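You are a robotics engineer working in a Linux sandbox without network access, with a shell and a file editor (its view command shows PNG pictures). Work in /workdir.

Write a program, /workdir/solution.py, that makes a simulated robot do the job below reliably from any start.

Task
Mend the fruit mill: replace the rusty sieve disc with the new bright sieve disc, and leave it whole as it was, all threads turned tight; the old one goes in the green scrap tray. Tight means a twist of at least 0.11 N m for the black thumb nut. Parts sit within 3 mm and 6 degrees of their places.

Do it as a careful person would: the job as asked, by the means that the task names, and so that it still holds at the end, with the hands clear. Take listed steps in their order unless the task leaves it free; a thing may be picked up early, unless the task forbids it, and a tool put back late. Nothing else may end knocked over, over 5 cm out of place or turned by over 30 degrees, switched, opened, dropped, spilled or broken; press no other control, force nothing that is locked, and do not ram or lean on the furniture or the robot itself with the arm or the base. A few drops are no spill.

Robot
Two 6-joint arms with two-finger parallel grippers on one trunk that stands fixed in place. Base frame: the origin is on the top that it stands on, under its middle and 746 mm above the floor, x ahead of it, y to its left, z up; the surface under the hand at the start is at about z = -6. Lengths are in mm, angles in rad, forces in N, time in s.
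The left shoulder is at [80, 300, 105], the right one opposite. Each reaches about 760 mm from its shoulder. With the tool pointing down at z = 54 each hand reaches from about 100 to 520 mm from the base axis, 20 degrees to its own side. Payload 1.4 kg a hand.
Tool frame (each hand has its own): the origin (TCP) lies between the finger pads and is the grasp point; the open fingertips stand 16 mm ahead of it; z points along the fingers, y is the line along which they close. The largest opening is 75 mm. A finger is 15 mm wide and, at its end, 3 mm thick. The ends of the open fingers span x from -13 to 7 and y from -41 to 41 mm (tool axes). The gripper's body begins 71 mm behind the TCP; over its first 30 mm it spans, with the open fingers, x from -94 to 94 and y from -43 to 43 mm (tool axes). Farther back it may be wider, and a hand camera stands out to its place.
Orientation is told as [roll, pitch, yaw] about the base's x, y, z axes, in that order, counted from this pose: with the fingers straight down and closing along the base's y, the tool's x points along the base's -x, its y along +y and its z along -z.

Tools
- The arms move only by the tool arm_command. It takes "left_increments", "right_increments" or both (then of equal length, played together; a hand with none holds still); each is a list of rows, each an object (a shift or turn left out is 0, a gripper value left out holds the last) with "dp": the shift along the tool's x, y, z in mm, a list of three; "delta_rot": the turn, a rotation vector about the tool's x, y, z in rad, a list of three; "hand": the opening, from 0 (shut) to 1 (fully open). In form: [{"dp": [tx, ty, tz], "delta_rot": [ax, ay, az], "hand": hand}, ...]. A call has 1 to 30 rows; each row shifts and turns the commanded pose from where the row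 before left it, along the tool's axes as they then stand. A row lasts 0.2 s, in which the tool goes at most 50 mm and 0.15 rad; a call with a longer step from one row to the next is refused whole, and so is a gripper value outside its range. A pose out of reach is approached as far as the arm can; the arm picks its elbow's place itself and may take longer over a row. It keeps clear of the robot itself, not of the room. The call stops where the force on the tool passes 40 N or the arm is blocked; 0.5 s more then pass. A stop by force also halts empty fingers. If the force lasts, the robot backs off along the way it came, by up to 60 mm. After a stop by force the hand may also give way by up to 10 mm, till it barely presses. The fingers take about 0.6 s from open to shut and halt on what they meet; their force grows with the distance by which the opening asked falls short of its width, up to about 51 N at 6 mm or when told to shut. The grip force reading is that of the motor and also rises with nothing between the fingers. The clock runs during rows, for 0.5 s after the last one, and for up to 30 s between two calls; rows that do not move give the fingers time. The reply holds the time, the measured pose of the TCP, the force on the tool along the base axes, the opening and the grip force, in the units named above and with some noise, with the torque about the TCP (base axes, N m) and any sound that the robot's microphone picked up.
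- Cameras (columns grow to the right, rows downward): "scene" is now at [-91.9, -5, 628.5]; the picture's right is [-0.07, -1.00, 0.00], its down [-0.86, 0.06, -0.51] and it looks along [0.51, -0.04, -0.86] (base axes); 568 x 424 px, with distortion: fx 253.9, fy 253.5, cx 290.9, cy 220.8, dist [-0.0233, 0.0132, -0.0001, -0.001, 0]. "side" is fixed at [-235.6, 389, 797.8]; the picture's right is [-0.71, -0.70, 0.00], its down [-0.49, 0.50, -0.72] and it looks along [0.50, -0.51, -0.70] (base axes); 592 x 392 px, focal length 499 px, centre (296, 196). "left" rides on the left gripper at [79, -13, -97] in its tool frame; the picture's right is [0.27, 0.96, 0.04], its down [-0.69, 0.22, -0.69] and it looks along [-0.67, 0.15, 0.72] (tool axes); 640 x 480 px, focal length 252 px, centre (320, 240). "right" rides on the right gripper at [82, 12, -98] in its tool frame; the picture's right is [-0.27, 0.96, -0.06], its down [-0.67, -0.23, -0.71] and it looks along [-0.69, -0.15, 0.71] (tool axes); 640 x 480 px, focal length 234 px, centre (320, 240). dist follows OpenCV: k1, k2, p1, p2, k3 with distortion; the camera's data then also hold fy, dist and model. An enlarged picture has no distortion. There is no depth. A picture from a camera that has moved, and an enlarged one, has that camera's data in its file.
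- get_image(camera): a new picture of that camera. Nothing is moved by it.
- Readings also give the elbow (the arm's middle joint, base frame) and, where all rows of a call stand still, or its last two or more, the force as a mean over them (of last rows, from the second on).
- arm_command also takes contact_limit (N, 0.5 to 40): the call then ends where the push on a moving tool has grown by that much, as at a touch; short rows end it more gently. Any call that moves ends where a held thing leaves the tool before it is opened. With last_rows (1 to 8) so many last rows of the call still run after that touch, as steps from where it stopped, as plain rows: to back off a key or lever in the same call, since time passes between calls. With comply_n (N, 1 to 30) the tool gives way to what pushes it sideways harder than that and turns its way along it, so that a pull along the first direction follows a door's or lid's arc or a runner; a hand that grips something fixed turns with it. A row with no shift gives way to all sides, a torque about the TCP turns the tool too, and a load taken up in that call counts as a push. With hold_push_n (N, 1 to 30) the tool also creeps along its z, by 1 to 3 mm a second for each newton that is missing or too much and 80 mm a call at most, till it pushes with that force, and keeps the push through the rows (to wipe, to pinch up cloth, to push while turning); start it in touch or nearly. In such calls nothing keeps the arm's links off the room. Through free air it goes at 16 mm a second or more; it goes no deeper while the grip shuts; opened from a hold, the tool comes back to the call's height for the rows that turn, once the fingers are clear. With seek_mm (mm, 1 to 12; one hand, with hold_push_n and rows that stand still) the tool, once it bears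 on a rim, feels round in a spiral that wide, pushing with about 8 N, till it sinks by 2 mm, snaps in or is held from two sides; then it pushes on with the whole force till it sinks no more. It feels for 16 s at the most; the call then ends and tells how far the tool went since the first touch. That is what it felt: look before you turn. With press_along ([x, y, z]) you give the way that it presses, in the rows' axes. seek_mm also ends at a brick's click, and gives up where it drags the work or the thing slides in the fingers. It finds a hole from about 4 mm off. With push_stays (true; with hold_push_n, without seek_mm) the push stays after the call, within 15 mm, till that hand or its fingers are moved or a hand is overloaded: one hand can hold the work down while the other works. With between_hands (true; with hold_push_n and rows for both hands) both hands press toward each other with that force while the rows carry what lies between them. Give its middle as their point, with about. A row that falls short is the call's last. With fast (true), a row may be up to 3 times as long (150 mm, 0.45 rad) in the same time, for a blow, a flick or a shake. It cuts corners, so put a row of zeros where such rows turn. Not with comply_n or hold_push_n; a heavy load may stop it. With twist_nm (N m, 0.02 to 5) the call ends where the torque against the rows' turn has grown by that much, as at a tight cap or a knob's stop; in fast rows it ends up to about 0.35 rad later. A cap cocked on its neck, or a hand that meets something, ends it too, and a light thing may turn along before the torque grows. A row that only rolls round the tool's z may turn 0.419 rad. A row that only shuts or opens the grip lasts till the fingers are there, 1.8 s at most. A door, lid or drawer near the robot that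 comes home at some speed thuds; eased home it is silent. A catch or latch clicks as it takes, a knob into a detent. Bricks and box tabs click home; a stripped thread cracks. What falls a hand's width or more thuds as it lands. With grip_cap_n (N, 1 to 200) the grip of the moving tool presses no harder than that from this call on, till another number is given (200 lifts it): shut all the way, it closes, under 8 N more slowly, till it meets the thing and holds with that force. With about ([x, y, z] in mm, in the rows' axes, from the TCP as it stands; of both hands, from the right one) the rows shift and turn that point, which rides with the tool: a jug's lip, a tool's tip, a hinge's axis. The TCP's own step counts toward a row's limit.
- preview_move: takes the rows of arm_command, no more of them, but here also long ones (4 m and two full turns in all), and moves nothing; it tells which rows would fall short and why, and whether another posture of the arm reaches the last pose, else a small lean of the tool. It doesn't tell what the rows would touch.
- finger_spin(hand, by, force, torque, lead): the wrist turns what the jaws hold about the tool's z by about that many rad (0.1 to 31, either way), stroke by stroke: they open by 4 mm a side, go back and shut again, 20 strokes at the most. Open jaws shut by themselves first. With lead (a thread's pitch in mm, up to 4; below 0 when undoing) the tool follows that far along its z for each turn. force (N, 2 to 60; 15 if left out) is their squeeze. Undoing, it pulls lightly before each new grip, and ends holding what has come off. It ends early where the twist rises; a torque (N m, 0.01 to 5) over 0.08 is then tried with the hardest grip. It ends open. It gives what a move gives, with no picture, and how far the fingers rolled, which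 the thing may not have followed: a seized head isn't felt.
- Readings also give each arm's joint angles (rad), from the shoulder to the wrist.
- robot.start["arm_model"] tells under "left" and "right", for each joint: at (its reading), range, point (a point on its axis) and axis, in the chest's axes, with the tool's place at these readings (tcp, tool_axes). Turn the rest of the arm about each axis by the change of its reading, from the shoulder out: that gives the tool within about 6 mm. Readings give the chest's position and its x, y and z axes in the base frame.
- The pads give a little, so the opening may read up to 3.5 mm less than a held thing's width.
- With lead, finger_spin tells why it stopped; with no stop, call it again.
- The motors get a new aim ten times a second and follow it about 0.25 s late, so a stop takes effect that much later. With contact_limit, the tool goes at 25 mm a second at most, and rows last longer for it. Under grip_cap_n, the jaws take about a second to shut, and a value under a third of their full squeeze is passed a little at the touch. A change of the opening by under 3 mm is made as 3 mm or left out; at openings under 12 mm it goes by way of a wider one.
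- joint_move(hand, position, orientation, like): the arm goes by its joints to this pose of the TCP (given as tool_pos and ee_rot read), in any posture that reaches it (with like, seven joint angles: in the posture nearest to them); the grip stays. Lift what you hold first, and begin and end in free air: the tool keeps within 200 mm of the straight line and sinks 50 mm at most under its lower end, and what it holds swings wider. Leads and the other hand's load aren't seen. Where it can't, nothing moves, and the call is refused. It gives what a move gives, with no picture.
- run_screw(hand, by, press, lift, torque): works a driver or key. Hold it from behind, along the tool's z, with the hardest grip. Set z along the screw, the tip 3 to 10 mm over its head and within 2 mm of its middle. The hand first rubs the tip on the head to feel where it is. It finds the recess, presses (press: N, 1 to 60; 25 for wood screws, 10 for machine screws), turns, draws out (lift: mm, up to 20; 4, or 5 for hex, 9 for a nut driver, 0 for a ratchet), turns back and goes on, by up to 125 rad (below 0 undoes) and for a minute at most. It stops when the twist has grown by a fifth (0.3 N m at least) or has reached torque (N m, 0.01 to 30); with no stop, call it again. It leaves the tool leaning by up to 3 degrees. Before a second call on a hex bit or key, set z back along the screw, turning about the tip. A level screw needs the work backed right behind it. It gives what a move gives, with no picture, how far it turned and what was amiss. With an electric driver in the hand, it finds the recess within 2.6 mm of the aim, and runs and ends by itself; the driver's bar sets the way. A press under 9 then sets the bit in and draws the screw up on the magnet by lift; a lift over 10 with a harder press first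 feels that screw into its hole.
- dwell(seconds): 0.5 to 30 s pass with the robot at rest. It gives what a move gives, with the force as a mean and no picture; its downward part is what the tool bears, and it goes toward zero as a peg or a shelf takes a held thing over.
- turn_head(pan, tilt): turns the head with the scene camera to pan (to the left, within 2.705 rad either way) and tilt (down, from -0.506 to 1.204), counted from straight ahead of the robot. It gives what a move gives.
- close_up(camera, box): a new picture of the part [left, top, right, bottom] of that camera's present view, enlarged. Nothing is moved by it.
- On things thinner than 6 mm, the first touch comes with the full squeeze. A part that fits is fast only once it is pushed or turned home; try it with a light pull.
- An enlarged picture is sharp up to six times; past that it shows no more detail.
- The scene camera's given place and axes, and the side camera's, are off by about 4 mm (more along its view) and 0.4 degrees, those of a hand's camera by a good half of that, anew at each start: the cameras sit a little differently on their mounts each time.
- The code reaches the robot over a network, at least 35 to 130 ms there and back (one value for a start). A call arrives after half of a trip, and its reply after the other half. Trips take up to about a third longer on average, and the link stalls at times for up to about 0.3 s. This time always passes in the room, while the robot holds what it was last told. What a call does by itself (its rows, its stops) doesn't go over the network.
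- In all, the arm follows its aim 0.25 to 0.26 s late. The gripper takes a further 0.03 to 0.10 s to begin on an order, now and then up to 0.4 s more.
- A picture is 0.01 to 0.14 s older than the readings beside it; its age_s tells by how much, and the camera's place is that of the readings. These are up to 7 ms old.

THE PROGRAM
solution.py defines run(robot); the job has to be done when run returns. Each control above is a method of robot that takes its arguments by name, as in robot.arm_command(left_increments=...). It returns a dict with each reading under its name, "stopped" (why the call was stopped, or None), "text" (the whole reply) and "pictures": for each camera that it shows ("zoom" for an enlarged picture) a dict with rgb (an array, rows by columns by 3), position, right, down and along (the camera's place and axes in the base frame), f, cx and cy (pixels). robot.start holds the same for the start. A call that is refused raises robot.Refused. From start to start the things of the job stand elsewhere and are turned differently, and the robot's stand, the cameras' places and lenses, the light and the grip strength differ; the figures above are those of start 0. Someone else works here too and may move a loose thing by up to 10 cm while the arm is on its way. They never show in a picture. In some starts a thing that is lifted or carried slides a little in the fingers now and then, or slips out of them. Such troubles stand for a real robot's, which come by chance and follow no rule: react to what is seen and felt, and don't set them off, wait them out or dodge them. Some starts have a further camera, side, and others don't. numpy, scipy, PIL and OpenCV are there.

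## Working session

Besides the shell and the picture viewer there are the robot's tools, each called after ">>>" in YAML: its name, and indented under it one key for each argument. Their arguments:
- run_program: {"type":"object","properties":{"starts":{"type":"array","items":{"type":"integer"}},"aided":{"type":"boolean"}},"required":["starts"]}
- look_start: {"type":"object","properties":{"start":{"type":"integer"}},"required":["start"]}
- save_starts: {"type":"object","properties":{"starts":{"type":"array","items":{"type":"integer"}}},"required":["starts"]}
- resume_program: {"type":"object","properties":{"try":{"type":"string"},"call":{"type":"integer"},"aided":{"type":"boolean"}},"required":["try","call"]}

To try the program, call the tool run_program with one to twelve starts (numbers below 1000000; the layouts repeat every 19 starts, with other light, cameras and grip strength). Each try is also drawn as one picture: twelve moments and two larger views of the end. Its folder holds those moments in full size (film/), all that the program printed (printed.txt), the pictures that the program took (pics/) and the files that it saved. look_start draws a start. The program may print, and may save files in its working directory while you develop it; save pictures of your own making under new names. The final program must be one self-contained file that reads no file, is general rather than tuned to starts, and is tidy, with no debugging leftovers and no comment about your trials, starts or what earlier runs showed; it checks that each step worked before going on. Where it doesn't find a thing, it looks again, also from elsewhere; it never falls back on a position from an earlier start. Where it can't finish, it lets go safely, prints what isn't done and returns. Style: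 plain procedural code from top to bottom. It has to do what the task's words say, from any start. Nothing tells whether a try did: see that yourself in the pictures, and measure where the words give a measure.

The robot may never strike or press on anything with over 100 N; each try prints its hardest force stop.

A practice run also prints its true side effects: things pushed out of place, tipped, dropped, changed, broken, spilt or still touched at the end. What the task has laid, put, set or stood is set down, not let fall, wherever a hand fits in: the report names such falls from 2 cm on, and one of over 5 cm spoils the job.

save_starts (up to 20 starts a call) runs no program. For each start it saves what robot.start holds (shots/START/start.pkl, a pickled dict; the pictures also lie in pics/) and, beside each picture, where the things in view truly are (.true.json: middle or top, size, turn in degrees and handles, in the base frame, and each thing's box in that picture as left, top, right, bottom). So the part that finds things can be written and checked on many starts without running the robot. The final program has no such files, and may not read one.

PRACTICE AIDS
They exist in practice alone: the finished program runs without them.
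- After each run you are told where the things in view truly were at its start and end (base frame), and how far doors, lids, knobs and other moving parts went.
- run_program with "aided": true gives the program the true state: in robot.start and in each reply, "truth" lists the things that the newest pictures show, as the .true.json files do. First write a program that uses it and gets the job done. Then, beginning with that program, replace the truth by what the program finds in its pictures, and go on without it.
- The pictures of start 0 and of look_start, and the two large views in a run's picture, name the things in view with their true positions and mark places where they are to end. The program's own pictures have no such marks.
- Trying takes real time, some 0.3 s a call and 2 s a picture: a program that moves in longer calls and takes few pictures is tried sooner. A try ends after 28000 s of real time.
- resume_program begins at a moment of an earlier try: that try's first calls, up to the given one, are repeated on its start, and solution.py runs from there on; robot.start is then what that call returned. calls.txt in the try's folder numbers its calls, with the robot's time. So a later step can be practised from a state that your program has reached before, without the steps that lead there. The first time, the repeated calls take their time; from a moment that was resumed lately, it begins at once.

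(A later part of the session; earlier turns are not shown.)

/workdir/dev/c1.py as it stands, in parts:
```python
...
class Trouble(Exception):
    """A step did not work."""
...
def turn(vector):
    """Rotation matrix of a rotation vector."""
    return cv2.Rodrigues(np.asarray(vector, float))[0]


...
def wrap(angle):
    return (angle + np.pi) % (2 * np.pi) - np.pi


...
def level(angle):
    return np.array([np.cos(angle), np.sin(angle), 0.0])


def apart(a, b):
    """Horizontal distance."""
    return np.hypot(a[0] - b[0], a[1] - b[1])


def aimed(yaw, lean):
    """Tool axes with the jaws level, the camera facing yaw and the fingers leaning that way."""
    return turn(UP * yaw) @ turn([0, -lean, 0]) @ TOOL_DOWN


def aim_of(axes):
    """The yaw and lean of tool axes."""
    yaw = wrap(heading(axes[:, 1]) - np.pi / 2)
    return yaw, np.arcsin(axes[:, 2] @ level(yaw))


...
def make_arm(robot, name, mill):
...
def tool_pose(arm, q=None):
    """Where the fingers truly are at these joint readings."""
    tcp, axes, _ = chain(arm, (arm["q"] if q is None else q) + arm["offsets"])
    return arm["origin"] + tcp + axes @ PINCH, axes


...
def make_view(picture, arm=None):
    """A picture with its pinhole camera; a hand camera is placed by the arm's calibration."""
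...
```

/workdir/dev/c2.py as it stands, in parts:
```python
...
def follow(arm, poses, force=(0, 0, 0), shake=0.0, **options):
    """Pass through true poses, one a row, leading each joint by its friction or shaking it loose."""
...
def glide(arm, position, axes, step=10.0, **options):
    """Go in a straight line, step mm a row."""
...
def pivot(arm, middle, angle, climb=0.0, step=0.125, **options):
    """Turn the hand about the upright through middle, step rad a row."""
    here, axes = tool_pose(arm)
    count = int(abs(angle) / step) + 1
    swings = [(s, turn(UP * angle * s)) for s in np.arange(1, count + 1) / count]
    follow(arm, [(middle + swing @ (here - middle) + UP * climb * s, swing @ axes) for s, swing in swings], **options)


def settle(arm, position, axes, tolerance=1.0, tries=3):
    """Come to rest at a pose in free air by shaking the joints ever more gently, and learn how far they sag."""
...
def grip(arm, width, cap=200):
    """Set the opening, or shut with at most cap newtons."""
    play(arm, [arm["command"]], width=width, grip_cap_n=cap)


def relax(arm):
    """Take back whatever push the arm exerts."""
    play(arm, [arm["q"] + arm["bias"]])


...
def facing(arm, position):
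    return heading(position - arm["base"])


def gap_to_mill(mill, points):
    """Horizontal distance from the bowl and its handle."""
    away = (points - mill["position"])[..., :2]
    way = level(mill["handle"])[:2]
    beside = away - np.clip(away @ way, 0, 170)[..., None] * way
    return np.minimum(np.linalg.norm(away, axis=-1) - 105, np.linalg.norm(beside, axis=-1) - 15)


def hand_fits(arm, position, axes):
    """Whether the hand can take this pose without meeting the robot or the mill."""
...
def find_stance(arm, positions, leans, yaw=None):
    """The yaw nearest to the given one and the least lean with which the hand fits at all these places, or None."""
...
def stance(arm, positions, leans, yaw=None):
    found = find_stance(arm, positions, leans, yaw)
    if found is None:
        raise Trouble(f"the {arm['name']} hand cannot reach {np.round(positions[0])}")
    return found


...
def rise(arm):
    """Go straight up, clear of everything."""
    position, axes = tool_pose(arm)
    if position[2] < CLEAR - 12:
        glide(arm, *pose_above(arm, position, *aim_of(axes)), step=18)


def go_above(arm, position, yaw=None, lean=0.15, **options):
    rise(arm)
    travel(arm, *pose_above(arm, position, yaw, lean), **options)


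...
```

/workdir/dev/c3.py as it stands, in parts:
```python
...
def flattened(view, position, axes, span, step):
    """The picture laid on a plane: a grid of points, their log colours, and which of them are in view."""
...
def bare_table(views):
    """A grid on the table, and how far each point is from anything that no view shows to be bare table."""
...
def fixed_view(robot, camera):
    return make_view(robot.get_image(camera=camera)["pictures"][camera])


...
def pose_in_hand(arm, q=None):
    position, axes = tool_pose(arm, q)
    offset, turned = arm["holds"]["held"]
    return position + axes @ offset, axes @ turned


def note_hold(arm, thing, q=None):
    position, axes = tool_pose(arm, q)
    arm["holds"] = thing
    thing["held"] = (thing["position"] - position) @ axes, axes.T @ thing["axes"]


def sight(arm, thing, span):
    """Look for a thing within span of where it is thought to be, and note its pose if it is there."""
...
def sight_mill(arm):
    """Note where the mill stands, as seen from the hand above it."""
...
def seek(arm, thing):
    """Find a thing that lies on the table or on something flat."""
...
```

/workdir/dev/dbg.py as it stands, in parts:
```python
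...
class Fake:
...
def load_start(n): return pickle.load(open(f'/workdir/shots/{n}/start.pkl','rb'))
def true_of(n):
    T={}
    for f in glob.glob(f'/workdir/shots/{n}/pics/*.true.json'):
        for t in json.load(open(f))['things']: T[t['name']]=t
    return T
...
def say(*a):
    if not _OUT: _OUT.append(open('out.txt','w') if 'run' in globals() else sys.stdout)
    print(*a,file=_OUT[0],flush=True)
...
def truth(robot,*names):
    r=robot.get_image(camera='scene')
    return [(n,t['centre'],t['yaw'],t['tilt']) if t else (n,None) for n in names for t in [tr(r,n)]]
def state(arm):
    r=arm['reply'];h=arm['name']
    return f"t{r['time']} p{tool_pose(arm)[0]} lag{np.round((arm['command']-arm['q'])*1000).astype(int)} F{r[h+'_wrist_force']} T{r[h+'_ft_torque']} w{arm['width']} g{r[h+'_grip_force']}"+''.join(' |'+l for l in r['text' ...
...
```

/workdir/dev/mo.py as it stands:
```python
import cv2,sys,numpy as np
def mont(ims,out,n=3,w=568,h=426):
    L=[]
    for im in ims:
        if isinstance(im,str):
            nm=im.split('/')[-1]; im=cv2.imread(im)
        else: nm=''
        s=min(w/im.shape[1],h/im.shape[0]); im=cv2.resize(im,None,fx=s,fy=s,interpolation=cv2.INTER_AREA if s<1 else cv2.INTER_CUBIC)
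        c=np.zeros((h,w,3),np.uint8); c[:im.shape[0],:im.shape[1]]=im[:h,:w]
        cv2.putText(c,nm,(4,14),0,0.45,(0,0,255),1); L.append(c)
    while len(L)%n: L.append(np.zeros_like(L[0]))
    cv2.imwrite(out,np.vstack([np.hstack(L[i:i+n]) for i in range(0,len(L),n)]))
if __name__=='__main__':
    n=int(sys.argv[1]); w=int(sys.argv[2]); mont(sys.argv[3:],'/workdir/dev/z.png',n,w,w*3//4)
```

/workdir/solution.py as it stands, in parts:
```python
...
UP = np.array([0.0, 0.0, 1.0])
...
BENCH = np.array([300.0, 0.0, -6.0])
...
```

```bash
cd /workdir; cat dev/dbg.py; cat dev/env.py; cat dev/e10.py; ls runs keep
```

```text
import pickle, json, glob, sys
np.set_printoptions(precision=2,suppress=True,linewidth=220)
class Fake:
    def __init__(s,start): s.start=start
def load_start(n): return pickle.load(open(f'/workdir/shots/{n}/start.pkl','rb'))
def true_of(n):
    T={}
    for f in glob.glob(f'/workdir/shots/{n}/pics/*.true.json'):
        for t in json.load(open(f))['things']: T[t['name']]=t
    return T
def overlay(view,items,s=1,gamma=1):
    im=cv2.resize(view['rgb'][:,:,::-1],None,fx=s,fy=s,interpolation=cv2.INTER_CUBIC)
    if gamma!=1: im=(255*(im/255.)**gamma).astype(np.uint8)
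    for it in items:
        o,p,R=it[:3]; m=it[3] if len(it)>3 else None
        if callable(o): o=o(view,p,R)
        for k,u in enumerate(drawn(view,o,p,R)[0]):
            if abs(u).max()<5000: cv2.circle(im,(int((u[0]*s-.5)*16),int((u[1]*s-.5)*16)),14,(0,255,0) if m is None or m[k] else (255,0,255),-1,cv2.LINE_AA,4)
    return im
_OUT=[]
def say(*a):
    if not _OUT: _OUT.append(open('out.txt','w') if 'run' in globals() else sys.stdout)
    print(*a,file=_OUT[0],flush=True)
def tr(r,name):
    for t in r['truth']:
        if name in t['name']: return t
def truth(robot,*names):
    r=robot.get_image(camera='scene')
    return [(n,t['centre'],t['yaw'],t['tilt']) if t else (n,None) for n in names for t in [tr(r,n)]]
def state(arm):
    r=arm['reply'];h=arm['name']
    return f"t{r['time']} p{tool_pose(arm)[0]} lag{np.round((arm['command']-arm['q'])*1000).astype(int)} F{r[h+'_wrist_force']} T{r[h+'_ft_torque']} w{arm['width']} g{r[h+'_grip_force']}"+''.join(' |'+l for l in r['text'].split('\n') if 'sound' in l or 'heard' in l)
def save_state(arms,**k):
    pickle.dump(([{a:b for a,b in arm.items() if a!='robot'} for arm in arms],k),open('state.pkl','wb'))
def load_state(robot,path):
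    arms,k=pickle.load(open(path,'rb'))
    for a in arms: a['robot']=robot
    return arms,k
def load_pic(path):
    d=json.load(open(path[:-4]+'.json')); d['rgb']=np.ascontiguousarray(cv2.imread(path)[:,:,::-1]); return d
import sys,glob; sys.path.insert(0,'/workdir/dev')
for _f in sorted(glob.glob('/workdir/dev/c[0-9].py'))+['/workdir/dev/dbg.py']: exec(compile(open(_f).read(),_f,'exec'))
from mo import mont
import re
def park(arm):
    side=1 if arm['name']=='left' else -1
    return arm['base']+level(side*0.9)*200+UP*215, aimed(side*0.9,0.3)
def run(robot):
    arms=[make_arm(robot,h) for h in('left','right')]
    for a in arms: jump(a,angles_for(a,*park(a)))
    a=arms[0]; D=[]
    for z in (15,60,120,200):
      for lean in (0.0,0.3,0.55):
        out=[]
        for d in (-1.2,-.6,0,.6,1.2):
            p,R,_=chain(a,a['command']); rows=[]; rs=np.arange(300,95,-10.)
            for r in rs:
                P,A=a['base']+level(.9)*r+UP*z,aimed(.9+d,lean)
                rows.append({"dp":(R.T@(P-p)).tolist(),"delta_rot":turn_vector(R.T@A).tolist()}); p,R=P,A
            t=robot.preview_move(left_increments=rows)['text']
            m=re.search(r"row (\d+): the arm would meet",t)
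            if not D: say(t[:600])
            rr=rs[int(m.group(1))-1] if m else 0
            out.append(rr); D.append((z,lean,d,rr,t))
        say(z,lean,np.array(out))
    pickle.dump(D,open('D.pkl','wb'))
keep:
011_start1
012_start0
012_start1
012_start10
012_start11
012_start2
012_start3
012_start4
012_start5
012_start6
012_start7
012_start8
012_start9

runs:
002_start1
003_start1
004_start16
005_start1
005_start16
006_start1
006_start16
006_start5
006_start9
007_start16
008_start16
009_start1
010_start1
011_start1
012_start0
012_start1
012_start10
012_start11
012_start2
012_start3
012_start4
012_start5
012_start6
012_start7
012_start8
012_start9
013_start1
```

```bash
cd /workdir; cat dev/e8.py; echo ------; cat dev/e9.py; echo -----; cat keep/011_start1/out.txt | cut -c1-220 | head -120
```

```text
import time
def hp(point,yaw,lean,depth=10):
    R=aimed(yaw,lean); return point-R[:,2]*depth,R
def over(a,point,yaw=None,lean=0.2):
    yaw=facing(a,point) if yaw is None else yaw
    return hp(point,yaw,least_lean(a,[point+UP*10],yaw,lean))
def near(a,r=40,h=(-40,10)): return look(a,around(tool_pose(a)[0],r,h))
def put(a,point,yaw,lean,names):
    glide(a,*hp(point+UP*15,yaw,lean),step=15); settle(a,*hp(point+UP*15,yaw,lean),tries=1)
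    for dz in (5,-1,-7):
        glide(a,*hp(point+UP*dz,yaw,lean),step=2,shake=1.5); say('  down',dz,state(a))
    say(truth(a['robot'],*names))
    follow(a,[tool_pose(a)]); grip(a,46); say('  open',state(a))
    glide(a,*hp(point+UP*40,yaw,lean),step=8); say('  left',truth(a['robot'],*names))
def run(robot):
    arms,K=load_state(robot,'/workdir/runs/010_start1/state.pkl'); foot=K['foot']; lean=K['lean']
    a=arms[0]; yaw=facing(a,foot); near(a)
    glide(a,*hp(foot+UP*175,yaw,.25))
    spot=np.array([200,520,foot[2]]); travel(a,*over(a,spot+UP*175))
    put(a,spot+UP*7,facing(a,spot),lean,['nut']); near(a,40,(-60,0))
    glide(a,*over(a,spot+UP*175),step=25); travel(a,*over(a,foot+UP*175))
    settle(a,*hp(foot+UP*160,yaw,.2),tries=1)
    v=look(a,around(foot+UP*RIM_HEIGHT,100)); f,ax=fit_rim(v,foot,.03); say('rim',f+ax[:,2]*126-UP*126-foot,ax[:,2]); foot=f+ax[:,2]*126-UP*126
    look(a,around(foot,25,(90,130)))
    glide(a,*hp(foot+UP*107,yaw,.2),step=6); settle(a,*hp(foot+UP*107,yaw,.2),tries=2); say('at crank',state(a))
    grip(a,0); say('shut',state(a)); near(a,70,(-80,30))
    for z in (130,160,190,210):
        glide(a,*hp(foot+UP*z,yaw,.2),step=4,shake=1.0); say('lift',z,state(a),truth(robot,'crank','steel','rusty'))
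    near(a,70,(-80,30))
    glide(a,*over(a,foot+UP*230))
    spot=np.array([340,540,foot[2]]); travel(a,*over(a,spot+UP*230)); near(a,70,(-80,30))
    put(a,spot+UP*68,facing(a,spot),.2,['crank']); near(a,80,(-120,0))
    glide(a,*over(a,spot+UP*175),step=25); travel(a,*over(a,foot+UP*175))
    settle(a,*hp(foot+UP*160,yaw,.3),tries=1)
    v=look(a,around(foot+UP*RIM_HEIGHT,100)); f,ax=fit_rim(v,foot,.03); say('rim',f+ax[:,2]*126-UP*126-foot,ax[:,2]); foot=f+ax[:,2]*126-UP*126
    for z in (80,60,53,47):
        glide(a,*hp(foot+UP*z,yaw,.3),step=8 if z>70 else 2,shake=1.5); say('into bowl',z,state(a))
    settle(a,*hp(foot+UP*47,yaw,.3),tries=1); say('at hub',state(a),truth(robot,'steel','rusty')); near(a)
    grip(a,0); say('shut',state(a)); near(a,65,(-20,-10))
    for z in (60,90,120,150):
        glide(a,*hp(foot+UP*z,yaw,.3),step=4,shake=1.0); say('lift',z,state(a),truth(robot,'crank','steel','rusty'))
    look(a)
    save_state(arms,foot=foot,lean=lean)
------
import time
def park(arm):
    side=1 if arm['name']=='left' else -1
    return arm['base']+level(side*0.9)*200+UP*215, aimed(side*0.9,0.3)
def hp(point,yaw,lean,depth=10):
    R=aimed(yaw,lean); return point-R[:,2]*depth,R
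def over(a,point,yaw=None,lean=0.2):
    yaw=facing(a,point) if yaw is None else yaw
    return hp(point,yaw,least_lean(a,[point+UP*10],yaw,lean))
def rel(a,name):
    t=tr(a['reply'],name)
    if t is None: return None
    p,R=tool_pose(a); return t['centre'],((np.array(t['centre'])-p)@R).round(0),t['tilt']
def run(robot):
    arms=[make_arm(robot,h) for h in('left','right')]
    s=robot.start; d=np.array(tr(s,'bright')['centre'])
    for a in arms: jump(a,angles_for(a,*park(a)))
    foot=spot_mill(make_view(robot.get_image(camera='scene')['pictures']['scene']),BENCH,400)
    a=arms[0]
    find_fingers(a); a['shift']=-a['tip']
    S=survey_mill(a,foot); foot=calibrate([a],[S],foot); say('true',tr(s,'nut')['centre'],tr(s,'steel')['foot_top_z'],a['shift']+a['tip'])
    p=d-UP*5; A=np.eye(3); yaw=facing(a,p)
    travel(a,*over(a,p-level(yaw)*80+UP*190))
    for k,h in enumerate((70,30,9)):
        v=look(a,around(p,58+(110,25,10)[k])); r=fit_disc(v,p,A,(110,25,10)[k]); say('disc',v['n'],r and (r[0],r[1][:,2]*57.3),rel(a,'bright'))
        if r is None: say(truth(robot,'bright','steel','tray')); return
        p=r[0]; yaw=facing(a,p)
        glide(a,*hp(p+UP*h,yaw,.3),step=(20,8,4)[k],width=46)
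        if k: settle(a,*hp(p+UP*h,yaw,.3),tries=2); say('settled',tool_pose(a)[0]-hp(p+UP*h,yaw,.3)[0],a['bias']*1000)
    grip(a,0); say('shut',state(a),rel(a,'bright'))
    P,R=tool_pose(a); held=((p-P)@R,R.T@r[1])
    def check(tag):
        P,R=tool_pose(a); v=look(a,around(P+R@held[0],62)); r=fit_disc(v,P+R@held[0],R@held[1],15)
        say(tag,state(a),rel(a,'bright'),r and ((r[0]-P)@R,r[1][:,2]@R*57.3))
    check('gripped')
    glide(a,*over(a,p+UP*60,lean=.3),step=15); check('lifted')
    for k in range(3):
        travel(a,*over(a,p+UP*180,lean=.3)); say('up',state(a),rel(a,'bright'))
        travel(a,*over(a,np.array([200,480,170]),lean=.3)); check('away')
        robot.dwell(seconds=8); 
        travel(a,*over(a,np.array([330,150,190]),lean=.3)); check('mid')
    travel(a,*over(a,p+UP*120,lean=.3)); glide(a,*hp(p+UP*25,yaw,.3),step=15); glide(a,*hp(p+UP*2,yaw,.3),step=3,shake=1.5); say('down',state(a),rel(a,'bright'))
    follow(a,[tool_pose(a)]); grip(a,46); glide(a,*hp(p+UP*60,yaw,.3))
    save_state(arms,foot=foot,S=S)
-----
  down 5 t403.2 p[195.72 514.87  14.93] lag[ -5   8  -3 -22 -10  -4] F[0.3, 1.4, -0.9] T[-0.03, 0.07, 0.05] w26.8 g22.0
  down -1 t405.3 p[195.51 515.53  12.35] lag[ -2  17   2 -32 -10  -5] F[0.4, -1.5, 2.9] T[-0.02, 0.14, 0.04] w26.8 g21.8
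  down -7 t407.6 p[195.3  515.15  11.81] lag[ -4  46  -3 -37 -10   2] F[-2.4, -2.9, 5.1] T[-0.01, 0.08, 0.0] w26.8 g22.2
[('nut', [220.0, 513.0, 5.0], -43.0, 1)]
  open t410.0 p[194.2  514.39  13.15] lag[ -1   9  -2 -11  -3  -4] F[3.8, 3.9, 0.4] T[-0.06, 0.03, 0.06] w45.8 g0.1
  left [('nut', [219.0, 512.0, 3.0], -43.0, 0)]
rim [ 0.2  -1.03 -0.13] [0. 0. 1.]
at crank t433.9 p[246.03  12.12 107.49] lag[ -9 -19  12 -10  -2  -9] F[0.3, 0.0, -1.5] T[-0.05, -0.03, -0.02] w45.8 g0.2
shut t434.9 p[244.97  11.48 107.89] lag[-10 -19  14 -11   3 -10] F[-0.3, -1.3, -0.3] T[-0.03, 0.01, -0.01] w20.8 g52.8
lift 130 t437.5 p[245.8   11.57 129.16] lag[-11 -21   7  -3  -1 -12] F[0.5, -0.5, -1.7] T[-0.07, -0.04, 0.01] w20.8 g52.9 [('crank', [238.0, -6.0, 105.0], -114.0, 1), ('steel', [260.0, 43.0, 59.0], -115.0, 0), ('rusty', 
lift 160 t440.5 p[245.88  12.38 162.84] lag[ -9 -11   8  -6  -1 -12] F[-3.6, 5.7, -5.3] T[-0.07, -0.05, 0.02] w20.8 g53.0 [('crank', [237.0, -5.0, 140.0], -113.0, 1), ('steel', [260.0, 43.0, 59.0], -115.0, 0), ('rusty', 
lift 190 t443.3 p[245.45  13.04 192.52] lag[-9 -4 -3  1  1 -8] F[-2.7, 6.7, -6.3] T[-0.05, -0.03, -0.01] w20.8 g52.8 [('crank', [237.0, -5.0, 171.0], -114.0, 1), ('steel', [260.0, 43.0, 59.0], -115.0, 0), ('rusty', [242.
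lift 210 t445.5 p[245.51  12.24 212.43] lag[-10 -16  13 -11  -1 -12] F[-3.0, 4.9, -6.2] T[-0.05, -0.04, -0.02] w20.8 g52.5 [('crank', [237.0, -5.0, 189.0], -114.0, 1), ('steel', [260.0, 43.0, 59.0], -115.0, 0), ('rusty',
  down 5 t462.7 p[334.62 537.06  76.28] lag[ -8   4  -8 -19 -14  -9] F[0.8, 0.8, 0.0] T[-0.01, 0.06, 0.03] w20.5 g53.3
  down -1 t464.7 p[334.67 537.22  71.05] lag[ -8   6  -7 -20 -14  -9] F[1.6, 0.3, -0.2] T[0.01, 0.09, 0.0] w20.5 g52.9
  down -7 t466.9 p[335.61 538.04  67.73] lag[ -7  10  -1 -22 -14  -8] F[0.9, 0.9, 0.5] T[-0.02, 0.08, 0.02] w20.2 g53.2
[('crank', [371.0, 524.0, 45.0], -19.0, 1)]
  open t469.3 p[336.   538.37  68.39] lag[-9 -2 -2 -7 -8 -8] F[3.5, 3.3, 0.1] T[-0.03, 0.02, -0.02] w46.2 g0.1
  left [('crank', [345.0, 469.0, 11.0], -18.0, 97)]
rim [ 0.36 -0.44  0.12] [-0.  0.  1.]
into bowl 80 t486.5 p[246.24  12.02  81.79] lag[-12 -13   7  -9  -5  -3] F[0.5, 1.0, -0.6] T[0.01, -0.03, -0.04] w46.2 g0.1
into bowl 60 t489.5 p[245.98  12.97  64.4 ] lag[-10  -1   3 -10  -3  -1] F[-2.7, 3.9, -2.6] T[-0.06, 0.02, -0.02] w46.2 g0.1
into bowl 53 t491.6 p[246.85  11.77  57.81] lag[-10 -14  21 -24  -7 -11] F[1.0, -1.6, 1.1] T[0.09, 0.04, 0.01] w46.2 g0.0
into bowl 47 t493.6 p[247.09  10.9   54.6 ] lag[-11  -8  24 -26  -7 -11] F[1.2, -2.5, 2.0] T[0.04, 0.07, 0.02] w46.5 g0.1
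at hub t496.9 p[247.41  10.49  54.67] lag[-10  -2  16 -15  -5  -8] F[-0.3, -0.2, 1.4] T[-0.16, -0.05, 0.02] w46.5 g0.1 [('steel', [260.0, 43.0, 59.0], -115.0, 0), ('rusty', [242.0, 5.0, 39.0], -115.0, 0)]
shut t498.2 p[246.76   9.77  54.97] lag[-12  -3  18 -17  -2  -9] F[1.1, -0.9, 2.4] T[0.06, -0.04, 0.0] w20.0 g53.3
lift 60 t499.8 p[246.63  10.46  56.01] lag[-12  -9 -11  25  -1  -5] F[-1.3, 1.7, -3.4] T[-0.08, -0.03, -0.01] w20.0 g53.5 [('crank', [345.0, 469.0, 11.0], -18.0, 97), ('steel', [260.0, 44.0, 59.0], -115.0, 0), ('rusty', 
lift 90 t503.1 p[246.61   9.93  82.29] lag[-13 -23  -8  21  -1  -4] F[-0.1, 0.3, -4.2] T[-0.13, 0.01, -0.01] w19.8 g53.0 [('crank', [345.0, 469.0, 11.0], -18.0, 97), ('steel', [260.0, 44.0, 59.0], -115.0, 0), ('rusty', [
lift 120 t506.3 p[247.29  10.1  113.39] lag[-11 -19  -8  17  -1  -4] F[-1.1, 0.2, -3.5] T[-0.07, 0.01, 0.0] w19.8 g53.0 [('crank', [345.0, 469.0, 11.0], -18.0, 97), ('steel', [260.0, 44.0, 59.0], -115.0, 0), ('rusty', [2
lift 150 t509.5 p[247.49  11.83 147.06] lag[ -6 -15   2   0   2  -1] F[-2.3, 3.6, -3.1] T[-0.09, -0.06, 0.03] w19.8 g52.7 [('crank', [345.0, 469.0, 11.0], -18.0, 97), ('steel', [260.0, 44.0, 59.0], -115.0, 0), ('rusty', 
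```

View /workdir/start0/pics/000_side.png

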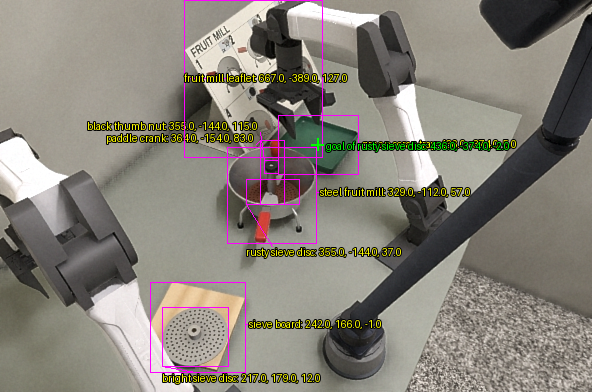

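```bash
cd /workdir; cat dev/e7.py; echo -----; cat runs/010_start1/out.txt | cut -c1-200 | head -70; ls runs/010_start1 keep/011_start1; cat shots/1/pics/000_scene.true.json | head -c 2500
```

```text
import time
def park(arm):
    side=1 if arm['name']=='left' else -1
    return arm['base']+level(side*0.25)*250+UP*215, aimed(side*0.25,0.35)
def run(robot):
    arms,K=load_state(robot,'/workdir/runs/009_start1/state.pkl'); foot=K['foot']; lean=K['lean']
    st=load_start(1)
    for a in arms:
        v=make_view(st['pictures'][a['name']]); a['lens']={k:v[k] for k in('f','centre','size')}
    a=arms[0]; yaw=facing(a,foot)
    def pose(y,z): R=aimed(y,lean); return foot+UP*z-R@[0,0,10],R
    z=127.
    for k in range(16):
        t=time.time()
        follow(a,[pose(yaw+d,z) for d in np.linspace(1.2,-1.2,19)[1:]])
        settle(a,*pose(yaw-1.2,z),1.5,1); 
        grip(a,0,25); p0=tool_pose(a)[0]; say(k,'shut',state(a))
        z+=.42
        follow(a,[pose(yaw+d,z) for d in np.linspace(-1.2,1.2,19)[1:]]); say('  turned',state(a))
        follow(a,[pose(yaw+1.2,z+7)]*6,shake=1.0); say('  pulled',state(a), truth(robot,'nut','steel'), time.time()-t)
        if tool_pose(a)[0][2]-p0[2]>4.5: break
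        follow(a,[pose(yaw+1.2,z)]*2)
        grip(a,40)
    look(a)
    glide(a,*pose(yaw+1.2,z+25),step=4); say('up',state(a), truth(robot,'nut','steel'))
    look(a,around(tool_pose(a)[0],30,(-40,10)))
    save_state(arms,foot=foot,lean=lean)
-----
0 shut t354.6 p[248.72  12.68 129.31] lag[ -9 -18  17  -6  -7  -8] F[0.3, -1.8, 0.1] T[0.01, -0.05, -0.03] w27.0 g25.8
  turned t359.4 p[244.51   9.53 129.46] lag[-10 -14  10   4   4   7] F[0.0, -1.6, -0.3] T[0.12, 0.1, -0.09] w27.0 g25.6
  pulled t361.7 p[244.02   9.78 129.87] lag[-11 -20  -9  17   3  -3] F[-2.9, 3.9, -8.3] T[-0.1, -0.02, -0.03] w27.0 g25.6 [('nut', [242.0, 5.0, 124.0], 134.0, 0), ('steel', [260.0, 43.0, 59.0], -115.0
1 shut t374.1 p[249.09  13.27 130.86] lag[ -8 -14  16  -8  -7  -5] F[-0.7, 0.9, 0.3] T[0.0, 0.02, 0.02] w26.8 g26.0
  turned t379.0 p[243.74   9.67 130.98] lag[-11 -12  14  -2   4   3] F[-1.4, 2.2, -0.5] T[-0.07, -0.02, -0.05] w26.8 g25.5
  pulled t381.2 p[243.02  12.97 136.12] lag[-9 -8  2 -4  1 -1] F[0.3, -0.2, -0.4] T[0.01, 0.02, -0.01] w26.8 g24.9 [('nut', [242.0, 9.0, 129.0], -89.0, 1), ('steel', [260.0, 43.0, 59.0], -115.0, 0)] 2
up t384.1 p[243.55  11.65 157.17] lag[ -9 -12  19 -15   0  -8] F[-0.7, 0.4, -0.4] T[0.02, 0.0, -0.02] w26.8 g21.6 [('nut', [243.0, 8.0, 150.0], -89.0, 0), ('steel', [260.0, 43.0, 59.0], -115.0, 0)]
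keep/011_start1:
calls.txt
film
film.png
out.txt
pics
printed.txt
solution.py
state.pkl

runs/010_start1:
calls.txt
film.png
out.txt
printed.txt
solution.py
state.pkl
{"time_s": 0.0, "things": [{"name": "steel fruit mill", "centre": [261.0, 45.0, 59.0], "size": [276.0, 192.0, 126.0], "yaw": -116.0, "tilt": 0, "foot_top_z": [-4.0, 122.0], "box": [173, 171, 283, 281]}, {"name": "bright sieve disc", "centre": [304.0, 334.0, 14.0], "size": [116.0, 116.0, 18.0], "yaw": 88.0, "tilt": 0, "foot_top_z": [5.0, 23.0], "box": [87, 157, 138, 203]}, {"name": "paddle crank", "centre": [237.0, -5.0, 84.0], "size": [129.0, 40.0, 97.0], "yaw": -116.0, "tilt": 1, "foot_top_z": [35.0, 134.0], "box": [216, 209, 268, 252]}, {"name": "black thumb nut", "centre": [243.0, 7.0, 117.0], "size": [28.0, 28.0, 14.0], "yaw": -116.0, "tilt": 0, "foot_top_z": [110.0, 124.0], "box": [230, 213, 245, 227]}, {"name": "rusty sieve disc", "centre": [243.0, 7.0, 39.0], "size": [116.0, 116.0, 18.0], "yaw": -116.0, "tilt": 0, "foot_top_z": [30.0, 48.0], "box": [213, 209, 266, 259]}, {"name": "scrap", "top": [419.0, -267.0, 0.0], "size": [164.0, 164.0], "yaw": -73.0}, {"name": "green scrap tray", "centre": [419.0, -267.0, 7.0], "size": [170.0, 170.0, 22.0], "yaw": -73.0, "tilt": 0, "foot_top_z": [-4.0, 18.0], "box": [335, 161, 411, 232]}, {"name": "sieve board", "centre": [325.0, 330.0, 0.0], "size": [150.0, 150.0, 9.0], "yaw": -102.0, "tilt": 0, "foot_top_z": [-4.0, 5.0], "box": [81, 137, 162, 213]}, {"name": "fruit mill leaflet", "centre": [636.0, -262.0, 128.0], "size": [420.0, 193.0, 265.0], "yaw": -82.0, "tilt": 0, "foot_top_z": [-4.0, 261.0], "box": [300, 17, 521, 162]}]}
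```

```bash
cd /workdir; for d in runs/00*; do echo $d $(ls $d/pics 2>/dev/null | wc -l); done; grep -l -i leaf dev/*.py; grep -n -i "close_up" dev/e[1-5].py | head; cat runs/002_start1/printed.txt | head -30 | cut -c1-200; cat keep/011_start1/printed.txt | cut -c1-400 | head -30
```

```text
runs/002_start1 0
runs/003_start1 0
runs/004_start16 0
runs/005_start1 0
runs/005_start16 0
runs/006_start1 0
runs/006_start16 0
runs/006_start5 0
runs/006_start9 0
runs/007_start16 0
runs/008_start16 0
runs/009_start1 0
dev/e1.py:12:        r=robot.close_up(camera=h,box=[160,60,480,300])
dev/e1.py:14:    robot.close_up(camera='scene',box=[120,60,400,280])
dev/e1.py:15:    robot.close_up(camera='side',box=[150,60,450,260])
['Refused', 'start']
2.52 times; it has an f, cx and cy of its own {'position': array([ -94.4, -139. , 1106.4]), 'right': array([ 0.2577, -0.9662,  0.    ]), 'down': array([-0.9007, -0.2402, -0.362 ]), 'along': array([ 0.
3.82 times; it has an f, cx and cy of its own {'position': array([ -94.4, -139. , 1106.4]), 'right': array([ 0.2577, -0.9662,  0.    ]), 'down': array([-0.9007, -0.2402, -0.362 ]), 'along': array([ 0.
4.65 times; it has an f, cx and cy of its own {'position': array([ -94.4, -139. , 1106.4]), 'right': array([ 0.2577, -0.9662,  0.    ]), 'down': array([-0.9007, -0.2402, -0.362 ]), 'along': array([ 0.
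5.20 times; it has an f, cx and cy of its own {'position': array([ -94.4, -139. , 1106.4]), 'right': array([ 0.2577, -0.9662,  0.    ]), 'down': array([-0.9007, -0.2402, -0.362 ]), 'along': array([ 0.
5.17 times; it has an f, cx and cy of its own {'position': array([ -94.4, -139. , 1106.4]), 'right': array([ 0.2577, -0.9662,  0.    ]), 'down': array([-0.9007, -0.2402, -0.362 ]), 'along': array([ 0.
5.17 times; it has an f, cx and cy of its own {'position': array([ -94.4, -139. , 1106.4]), 'right': array([ 0.2577, -0.9662,  0.    ]), 'down': array([-0.9007, -0.2402, -0.362 ]), 'along': array([ 0.
5.24 times; it has an f, cx and cy of its own {'position': array([ -94.4, -139. , 1106.4]), 'right': array([ 0.2577, -0.9662,  0.    ]), 'down': array([-0.9007, -0.2402, -0.362 ]), 'along': array([ 0.
refused no such method
time: 2.2
left_tool_pos: [398.1, 293.9, 115.0]
left_ee_rot: [-0.011, 0.012, 0.004]
left_wrist_force: [0.4, 0.8, 0.0]
left_ft_torque: [0.04, -0.05, 0.01]
left_gripper_width: 75.0
left_grip_force: 0.0
left_joint angles: [0.01, 0.442, 0.0, 1.326, 1.386, 1.56, 0.014]
left_elbow: [193.1, 299.0, 344.0]
right_tool_pos: [373.3, -329.5, 151.8]
right_ee_rot: [0.01, 0.031, -0.019]
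right_wrist_force: [-1.7, 0.5, -2.9]
right_ft_torque: [0.0, -0.04, -0.05]
right_gripper_width: 75.0
right_grip_force: 0.0
right_joint angles: [-0.089, 0.375, 0.0, 1.276, 1.522, 1.562, -0.07]
right_elbow: [176.0, -309.9, 351.0]
right hand out of reach, approached as far as the arm can: row 2 (row 2: joint 4 at its end (1 is at the shoulder); short by 42.0 mm and 0.0 rad)
right joints allow a turn about the tool's z of: [2.269, -1.92]
chest position: [0.1, 0.2, 104.9]
chest axes: [[1.0, 0.0, 0.0], [0.0, 1.0, 0.0], [0.0, 0.0, 1.0]] []
```

```bash
cd /workdir; python3 -c "
import cv2
im=cv2.imread('shots/1/pics/000_scene.png')[10:170,295:530]
cv2.imwrite('dev/z.png',cv2.resize(im,None,fx=4,fy=4,interpolation=cv2.INTER_CUBIC))"
```

```text
(no output)
```

View /workdir/dev/z.png

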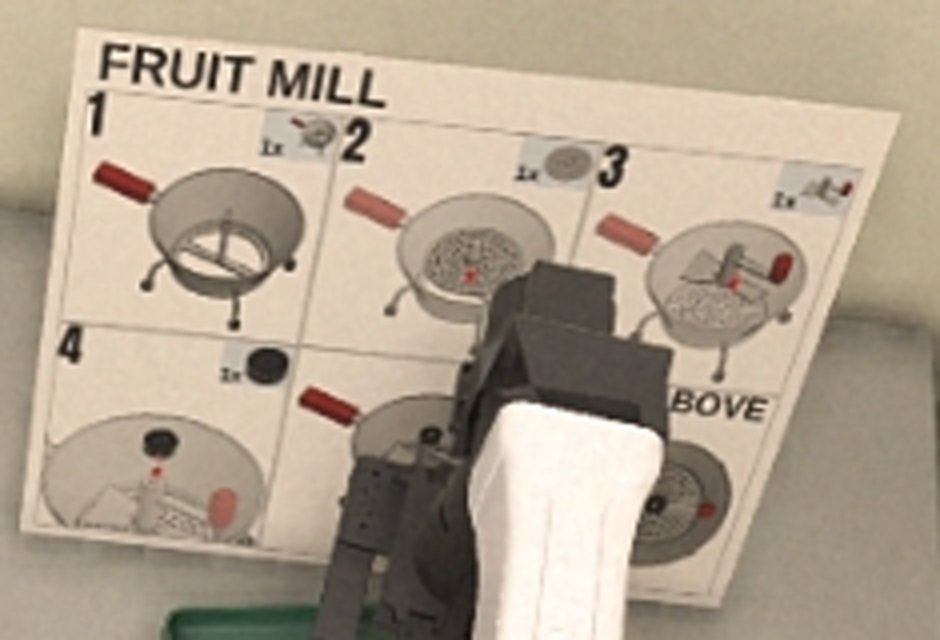

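```bash
cd /workdir; df -h . | tail -1; nproc; head -5 keep/011_start1/calls.txt | cut -c1-150
cat > dev/c4.py <<'EOF'


# ---------------------------------------------------------------- handling

SPREAD = 46.0
THREAD_START = 121.5
RISE_PER_RAD = 1.25 / (2 * np.pi)


def pinch_point(thing):
    return thing["position"] + UP * thing["grip"]


def post_places(mill, thing):
    """Where the fingers are with a thing seated in the mill, and with it just over the post."""
    return [mill["position"] + UP * (height + thing["grip"]) for height in (thing["seat"], thing["hover"] + 3)]


def table_places(point):
    return [point * [1, 1, 0] + UP * height for height in (12, 80)]


def common_lean(arm, thing, *tasks):
    """The least lean of the fingers on an upright thing with which the hand fits at each set of places."""
    for lean in np.arange(thing["leans"][0], thing["leans"][1] + 0.001, 0.04):
        if all(find_stance(arm, places, (lean,)) for places in tasks):
            return lean
    raise Trouble(f"the {thing['name']} is out of the {arm['name']} hand's reach")


def held_lean(arm):
    up = arm["holds"]["held"][1][:, 2]
    return np.arctan2(-up[0], -up[2])


def hand_for(arm, position, yaw):
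    """The pose of the hand that has the held thing upright at this position."""
    offset, turned = arm["holds"]["held"]
    axes = aimed(yaw, held_lean(arm))
    axes = turn(np.cross(axes @ turned[:, 2], UP)) @ axes
    return position - axes @ offset, axes


def shut_on(arm, thing):
    grip(arm, 0, thing["squeeze"])
    say('  shut', thing['name'], state(arm))
    if abs(arm["width"] - thing["width"]) > 3:
        grip(arm, SPREAD)
        raise Trouble(f"the fingers missed the {thing['name']}")
    note_hold(arm, thing)


def let_go(arm):
    thing = arm["holds"]
    relax(arm)
    thing["position"], thing["axes"] = pose_in_hand(arm)
    arm["holds"] = thing["held"] = None
    grip(arm, SPREAD)


def check_hold(arm):
    """See how the held thing now sits in the fingers."""
    thing = arm["holds"]
    if not sight(arm, thing, 10):
        say('  NOT SEEN IN HAND', thing['name'])
    say('   held', thing['held'][0], round(held_lean(arm), 3), thing['held'][1][1, 2].round(3))


def pick_up(arm, thing, *later):
    """Take a thing from the table, in such a way that it can be brought upright to the later places."""
    seek(arm, thing)
    places = table_places(thing["position"])
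    yaw, lean = stance(arm, places, (common_lean(arm, thing, places, *later),))
    axes = aimed(yaw, lean)
    go_above(arm, places[0], yaw, lean)
    for height, step, span in ((75, 20, 40), (25, 10, 12), (0, 4, 5)):
        glide(arm, pinch_point(thing) + UP * height, axes, step, width=SPREAD)
        if height < 50:
            settle(arm, pinch_point(thing) + UP * height, axes, 1.5, 2)
        if not sight(arm, thing, span):
            raise Trouble(f"the {thing['name']} is not where it was")
    if np.linalg.norm(tool_pose(arm)[0] - pinch_point(thing)) > 1.3:
        settle(arm, pinch_point(thing), axes, 1.0, 1)
    shut_on(arm, thing)
    glide(arm, pinch_point(thing) + UP * 40, axes, 8)


def touch_down(arm, position, axes, depth):
    """Feel downward from a pose until something bears the hand, by depth at most."""
    for drop in np.arange(6, depth + 6, 6):
        glide(arm, position - UP * drop, axes, 2, shake=1.5)
        say('   down', drop, tool_pose(arm)[0] - position + UP * drop)
        if tool_pose(arm)[0][2] > position[2] - drop + 5:
            return
    raise Trouble(f"nothing bears the {arm['holds']['name']}")


def set_down(arm, spot):
    """Stand the held thing on a level surface."""
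    thing = arm["holds"]
    yaw, lean = stance(arm, table_places(spot), (held_lean(arm), held_lean(arm) + 0.1))
    go_above(arm, spot, yaw, lean)
    check_hold(arm)
    position, axes = hand_for(arm, spot + UP * (thing["below"] + 24), yaw)
    glide(arm, position, axes, 15)
    settle(arm, position, axes, 2.0, 2)
    touch_down(arm, position, axes, 48)
    let_go(arm)
    say('  set down', thing['name'], thing['position'] - spot - UP * thing['below'])
    position, axes = tool_pose(arm)
    glide(arm, position + UP * 40, axes, 8)
    if not sight(arm, thing, 8):
        raise Trouble(f"the {thing['name']} does not lie where it was put")


def reach_into_mill(arm, thing, yaw, lean):
    """Bring the open fingers round a thing on the post."""
    mill, axes = arm["mill"], aimed(yaw, lean)
    height = thing["position"][2] + thing["grip"]
    go_above(arm, mill["position"], yaw, lean, width=SPREAD)
    sight_mill(arm)
    glide(arm, mill["position"] + UP * 146, axes)
    settle(arm, mill["position"] + UP * 146, axes, 1.5, 2)
    sight_mill(arm)
    glide(arm, mill["position"] + UP * (height + 6), axes, 6)
    thing["position"] = mill["position"] + UP * thing["position"][2]
    if not sight(arm, thing, 5):
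        say('  NOT SEEN ON POST', thing['name'])
    say('   on post', thing['position'] - mill['position'])
    thing["position"] = mill["position"] + UP * (height - thing["grip"])
    settle(arm, pinch_point(thing), axes, 1.0, 2)


def slide_along_post(arm, height, yaw):
    glide(arm, *hand_for(arm, arm["mill"]["position"] + UP * height, yaw), 4, shake=1.0)


def draw_off(arm):
    """Draw the held thing up off the post."""
    thing = arm["holds"]
    position, axes = tool_pose(arm)
    way = arm["mill"]["position"][2] + thing["hover"] + 3 - pose_in_hand(arm)[0][2]
    for height in np.linspace(0, way, int(way / 25) + 2)[1:]:
        glide(arm, position + UP * height, axes, 4, shake=1.0)
        say('   up', round(height), tool_pose(arm)[0] - position - UP * height)
    check_hold(arm)
    short = arm["mill"]["position"][2] + thing["hover"] - thing["position"][2]
    if short > 0:
        glide(arm, position + UP * (way + short + 2), axes, 4, shake=1.0)
    thing["on_post"] = False
    rise(arm)


def held_height(arm):
    return pose_in_hand(arm)[0][2] - arm["mill"]["position"][2]


def put_on_post(arm, yaw):
    """Bring the held thing over the post and lower it until the post has entered its bore."""
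    thing, mill = arm["holds"], arm["mill"]
    go_above(arm, mill["position"], yaw, held_lean(arm))
    for attempt in range(4):
        for tolerance in (1.5, 0.7):
            check_hold(arm)
            sight_mill(arm)
            position, axes = hand_for(arm, mill["position"] + UP * thing["hover"], yaw)
            glide(arm, position, axes, 6)
            settle(arm, position, axes, tolerance)
        say('  over post', truth(arm['robot'], thing['name'].split()[0], 'steel'))
        glide(arm, position - UP * 14, axes, 1.5, shake=1.3)
        say('  lowered', held_height(arm) - thing['hover'], tool_pose(arm)[0] - position)
        if held_height(arm) > thing["hover"] - 8:
            spiral = [position - UP * 13 + level(0.6 * k) * 0.13 * k for k in range(28)]
            follow(arm, [(point, axes) for point in spiral], shake=1.3)
            say('  spiral', held_height(arm) - thing['hover'], tool_pose(arm)[0] - position)
        if held_height(arm) < thing["hover"] - 8:
            thing["on_post"] = True
            return
        glide(arm, position + UP * 3, axes, 4)
    raise Trouble(f"the {thing['name']} does not go onto the post")


def seat(arm, yaw):
    """Slide the held thing down the post until it sits, and leave it there."""
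    thing, mill = arm["holds"], arm["mill"]
    start = held_height(arm)
    for height in np.linspace(start, thing["seat"] + 8, 4)[1:]:
        slide_along_post(arm, height, yaw)
        say('   slid', round(height), pose_in_hand(arm)[0] - mill['position'] - UP * height)
    touch_down(arm, *hand_for(arm, mill["position"] + UP * (thing["seat"] + 5), yaw), 20)
    say('  seated', held_height(arm) - thing['seat'])
    let_go(arm)
    position, axes = tool_pose(arm)
    glide(arm, mill["position"] + UP * 146, axes, 8)
    sight_mill(arm)
    seen = sight(arm, thing, 5)
    say('  seat seen', seen, thing['position'] - mill['position'] - UP * thing['seat'], thing['axes'][:, 2])


# ---------------------------------------------------------------- the nut

def nut_strokes(arm, nut):
    """The lean, and the lowest and highest yaw, with which the hand can turn the nut."""
    places = post_places(arm["mill"], nut)
    ahead = facing(arm, places[0])
    for swing in (1.5, 1.3, 1.1, 0.9, 0.7, 0.5):
        for lean in np.arange(nut["leans"][0], nut["leans"][1], 0.04):
            if all(hand_fits(arm, place, aimed(ahead + swing * part, lean)) for part in (0, 1, -1, 0.5, -0.5) for place in places):
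                return lean, ahead - swing, ahead + swing
    raise Trouble("the mill is out of reach")


def grip_nut_anew(arm, nut, height, yaw, lean):
    """Open, swing back to a yaw and shut on the nut again."""
    mill = arm["mill"]
    let_go(arm)
    pivot(arm, mill["position"], yaw - facing(arm, mill["position"]) - wrap(aim_of(tool_pose(arm)[1])[0] - facing(arm, mill["position"])))
    sight_mill(arm)
    nut["position"], nut["axes"] = mill["position"] + UP * height, LEVEL
    settle(arm, pinch_point(nut), aimed(yaw, lean), 1.0, 2)
    shut_on(arm, nut)


def comes_off(arm):
    """Whether the held nut follows a light pull."""
    position, axes = tool_pose(arm)
    follow(arm, [(position + UP * 7, axes)] * 6, shake=1.0)
    say('  pulled', tool_pose(arm)[0] - position, truth(arm['robot'], 'nut', 'steel', 'crank'))
    return tool_pose(arm)[0][2] - position[2] > 4.0


def unscrew(arm, nut):
    lean, low, high = nut_strokes(arm, nut)
    say('strokes', lean, high - low)
    height = nut["position"][2]
    reach_into_mill(arm, nut, low, lean)
    shut_on(arm, nut)
    for _ in range(int(60 / (high - low))):
        climb = min((high - low) * RISE_PER_RAD, THREAD_START - height)
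        pivot(arm, tool_pose(arm)[0], high - low, climb)
        height += climb
        say('  turned', state(arm))
        if comes_off(arm):
            return
        grip_nut_anew(arm, nut, height, low, lean)
    raise Trouble("the nut does not come off")
EOF
cat > dev/c5.py <<'EOF'


# ---------------------------------------------------------------- the job

def make_parts():
    disc = dict(fit=fit_disc, radius=58, height=14, below=4.2, grip=8.3, width=20.3, squeeze=200, seat=38.2,
                hover=POST_TOP + 9.2, leans=(0.2, 0.6))
    parts = [dict(disc, name="rusty disc", rusty=True), dict(disc, name="bright disc", rusty=False),
             dict(name="crank", fit=fit_crank, radius=62, height=86, below=13, grip=36, width=20.8, squeeze=200, seat=52,
                  hover=POST_TOP + 5, leans=(0.2, 0.64)),
             dict(name="nut", fit=fit_nut, radius=16, height=14, below=0, grip=7.5, width=26.7, squeeze=25, seat=114,
                  hover=POST_TOP + 5, leans=(0.18, 0.6))]
    return [dict(part, held=None, axes=LEVEL, on_post=part["name"] != "bright disc") for part in parts]


def fixed_views(robot):
    return [fixed_view(robot, camera) for camera in ("scene", "side") if camera in robot.start["pictures"]]


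def find_spot(arms, table, room):
    """A bare place on the table, with this much room round it, that all these arms reach."""
    points, clearance = table[0][::4, ::4], table[1][::4, ::4]
    clearance = np.minimum(clearance, gap_to_mill(arms[0]["mill"], points))
    stretch = np.max([np.abs(np.linalg.norm(points - arm["base"], axis=2) - 310) for arm in arms], 0)
    costs = stretch + 0.2 * np.abs(points[..., 1]) - 2 * np.minimum(clearance, room + 40)
    usable = (clearance > room) & (stretch < 260) & (points[..., 0] > 110)
    for spot in points[usable][np.argsort(costs[usable])][:120:3]:
        if all(find_stance(arm, table_places(spot + level(facing(arm, spot)) * 15) + table_places(spot), (0.36,)) for arm in arms):
            return spot
    raise Trouble("there is no room on the table")
EOF
cat > dev/t11.py <<'EOF'
exec(open('/workdir/dev/env.py').read())
import time
ims=[]
for n in range(19):
    s=load_start(n); T=true_of(n)
    c=np.array(T['black thumb nut']['centre'])*[1,1,0]
    mill=dict(position=c,handle=np.radians(T['steel fruit mill']['yaw'])+np.pi)
    arms=[make_arm(Fake(s),h,mill) for h in('left','right')]
    views=[make_view(s['pictures'][k]) for k in('scene','side') if k in s['pictures']]
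    table=bare_table(views); t=time.time()
    im=np.ascontiguousarray((np.exp(flattened(views[0],BENCH,LEVEL,680,4.0)[1])-10).clip(0,255).astype(np.uint8)[:,:,::-1])
    im[table[1]==0]//=2
    def mark(p,r,col): cv2.circle(im,tuple(((p-BENCH)[:2]/4+170).astype(int).tolist()),int(r/4),col,1)
    try:
        relay=find_spot(arms,table,75); mark(relay,58,(0,0,255))
        table=(table[0],np.minimum(table[1],np.linalg.norm(table[0]-relay,axis=2)-70))
        nut=find_spot(arms[1:],table,45); mark(nut,15,(255,0,0))
        old,new,crank,nt=make_parts()
        print(n,len(views),relay,[round(apart(relay,a['base'])) for a in arms],nut,round(time.time()-t,1),np.round(nut_strokes(arms[1],nt)[0],2),np.round(np.diff(nut_strokes(arms[1],nt)[1:]),2))
    except Trouble as e: print(n,e)
    ims.append(im[:,40:280])
ims.append(ims[0]*0)
cv2.imwrite('/workdir/dev/z.png',np.vstack([np.hstack(ims[k:k+7]+[ims[-1]]*(7-len(ims[k:k+7]))) for k in(0,7,14)]))
EOF
python3 dev/t11.py
```

```text
/dev/vda        252G  2.1G   80G   3% /
2
1 1.2 s joint_move
2 2.5 s joint_move
3 2.6 s close_up
4 6.5 s arm_command
5 6.6 s close_up
0 2 [148. -24.   0.] [336, 290] [ 180. -584.    0.] 0.0 0.18 [3.]
1 2 [468.   8.   0.] [502, 511] [ 308. -488.    0.] 0.0 0.18 [3.]
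2 2 [132.  88.   0.] [224, 395] [ 212. -568.    0.] 0.0 0.18 [3.]
3 2 [116. -88.   0.] [392, 219] [ 308. -488.    0.] 0.0 0.26 [2.6]
4 2 [132.  72.   0.] [239, 379] [148. -88.   0.] 0.0 0.34 [2.6]
5 2 [148.  56.   0.] [260, 367] [ 132. -104.    0.] 0.0 0.18 [2.6]
6 there is no room on the table
7 there is no room on the table
8 2 [132.  88.   0.] [224, 395] [148. -56.   0.] 0.0 0.18 [3.]
9 2 [ 132. -104.    0.] [410, 209] [388. -72.   0.] 0.0 0.26 [2.6]
10 2 [148.  88.   0.] [230, 398] [ 324. -456.    0.] 0.0 0.18 [2.6]
11 2 [436.   8.   0.] [476, 486] [ 340. -152.    0.] 0.0 0.18 [3.]
12 2 [452.  24.   0.] [479, 508] [ 292. -504.    0.] 0.4 0.18 [3.]
13 there is no room on the table
14 2 [420.  56.   0.] [435, 506] [ 340. -424.    0.] 0.2 0.18 [3.]
15 2 [164.   8.   0.] [310, 325] [ 308. -504.    0.] 0.0 0.18 [2.6]
16 2 [164.  88.   0.] [236, 402] [148. -56.   0.] 0.0 0.18 [2.6]
17 2 [132. -88.   0.] [395, 224] [ 292. -504.    0.] 0.0 0.42 [2.6]
18 2 [148.  88.   0.] [230, 398] [132. -40.   0.] 0.0 0.18 [2.6]
```

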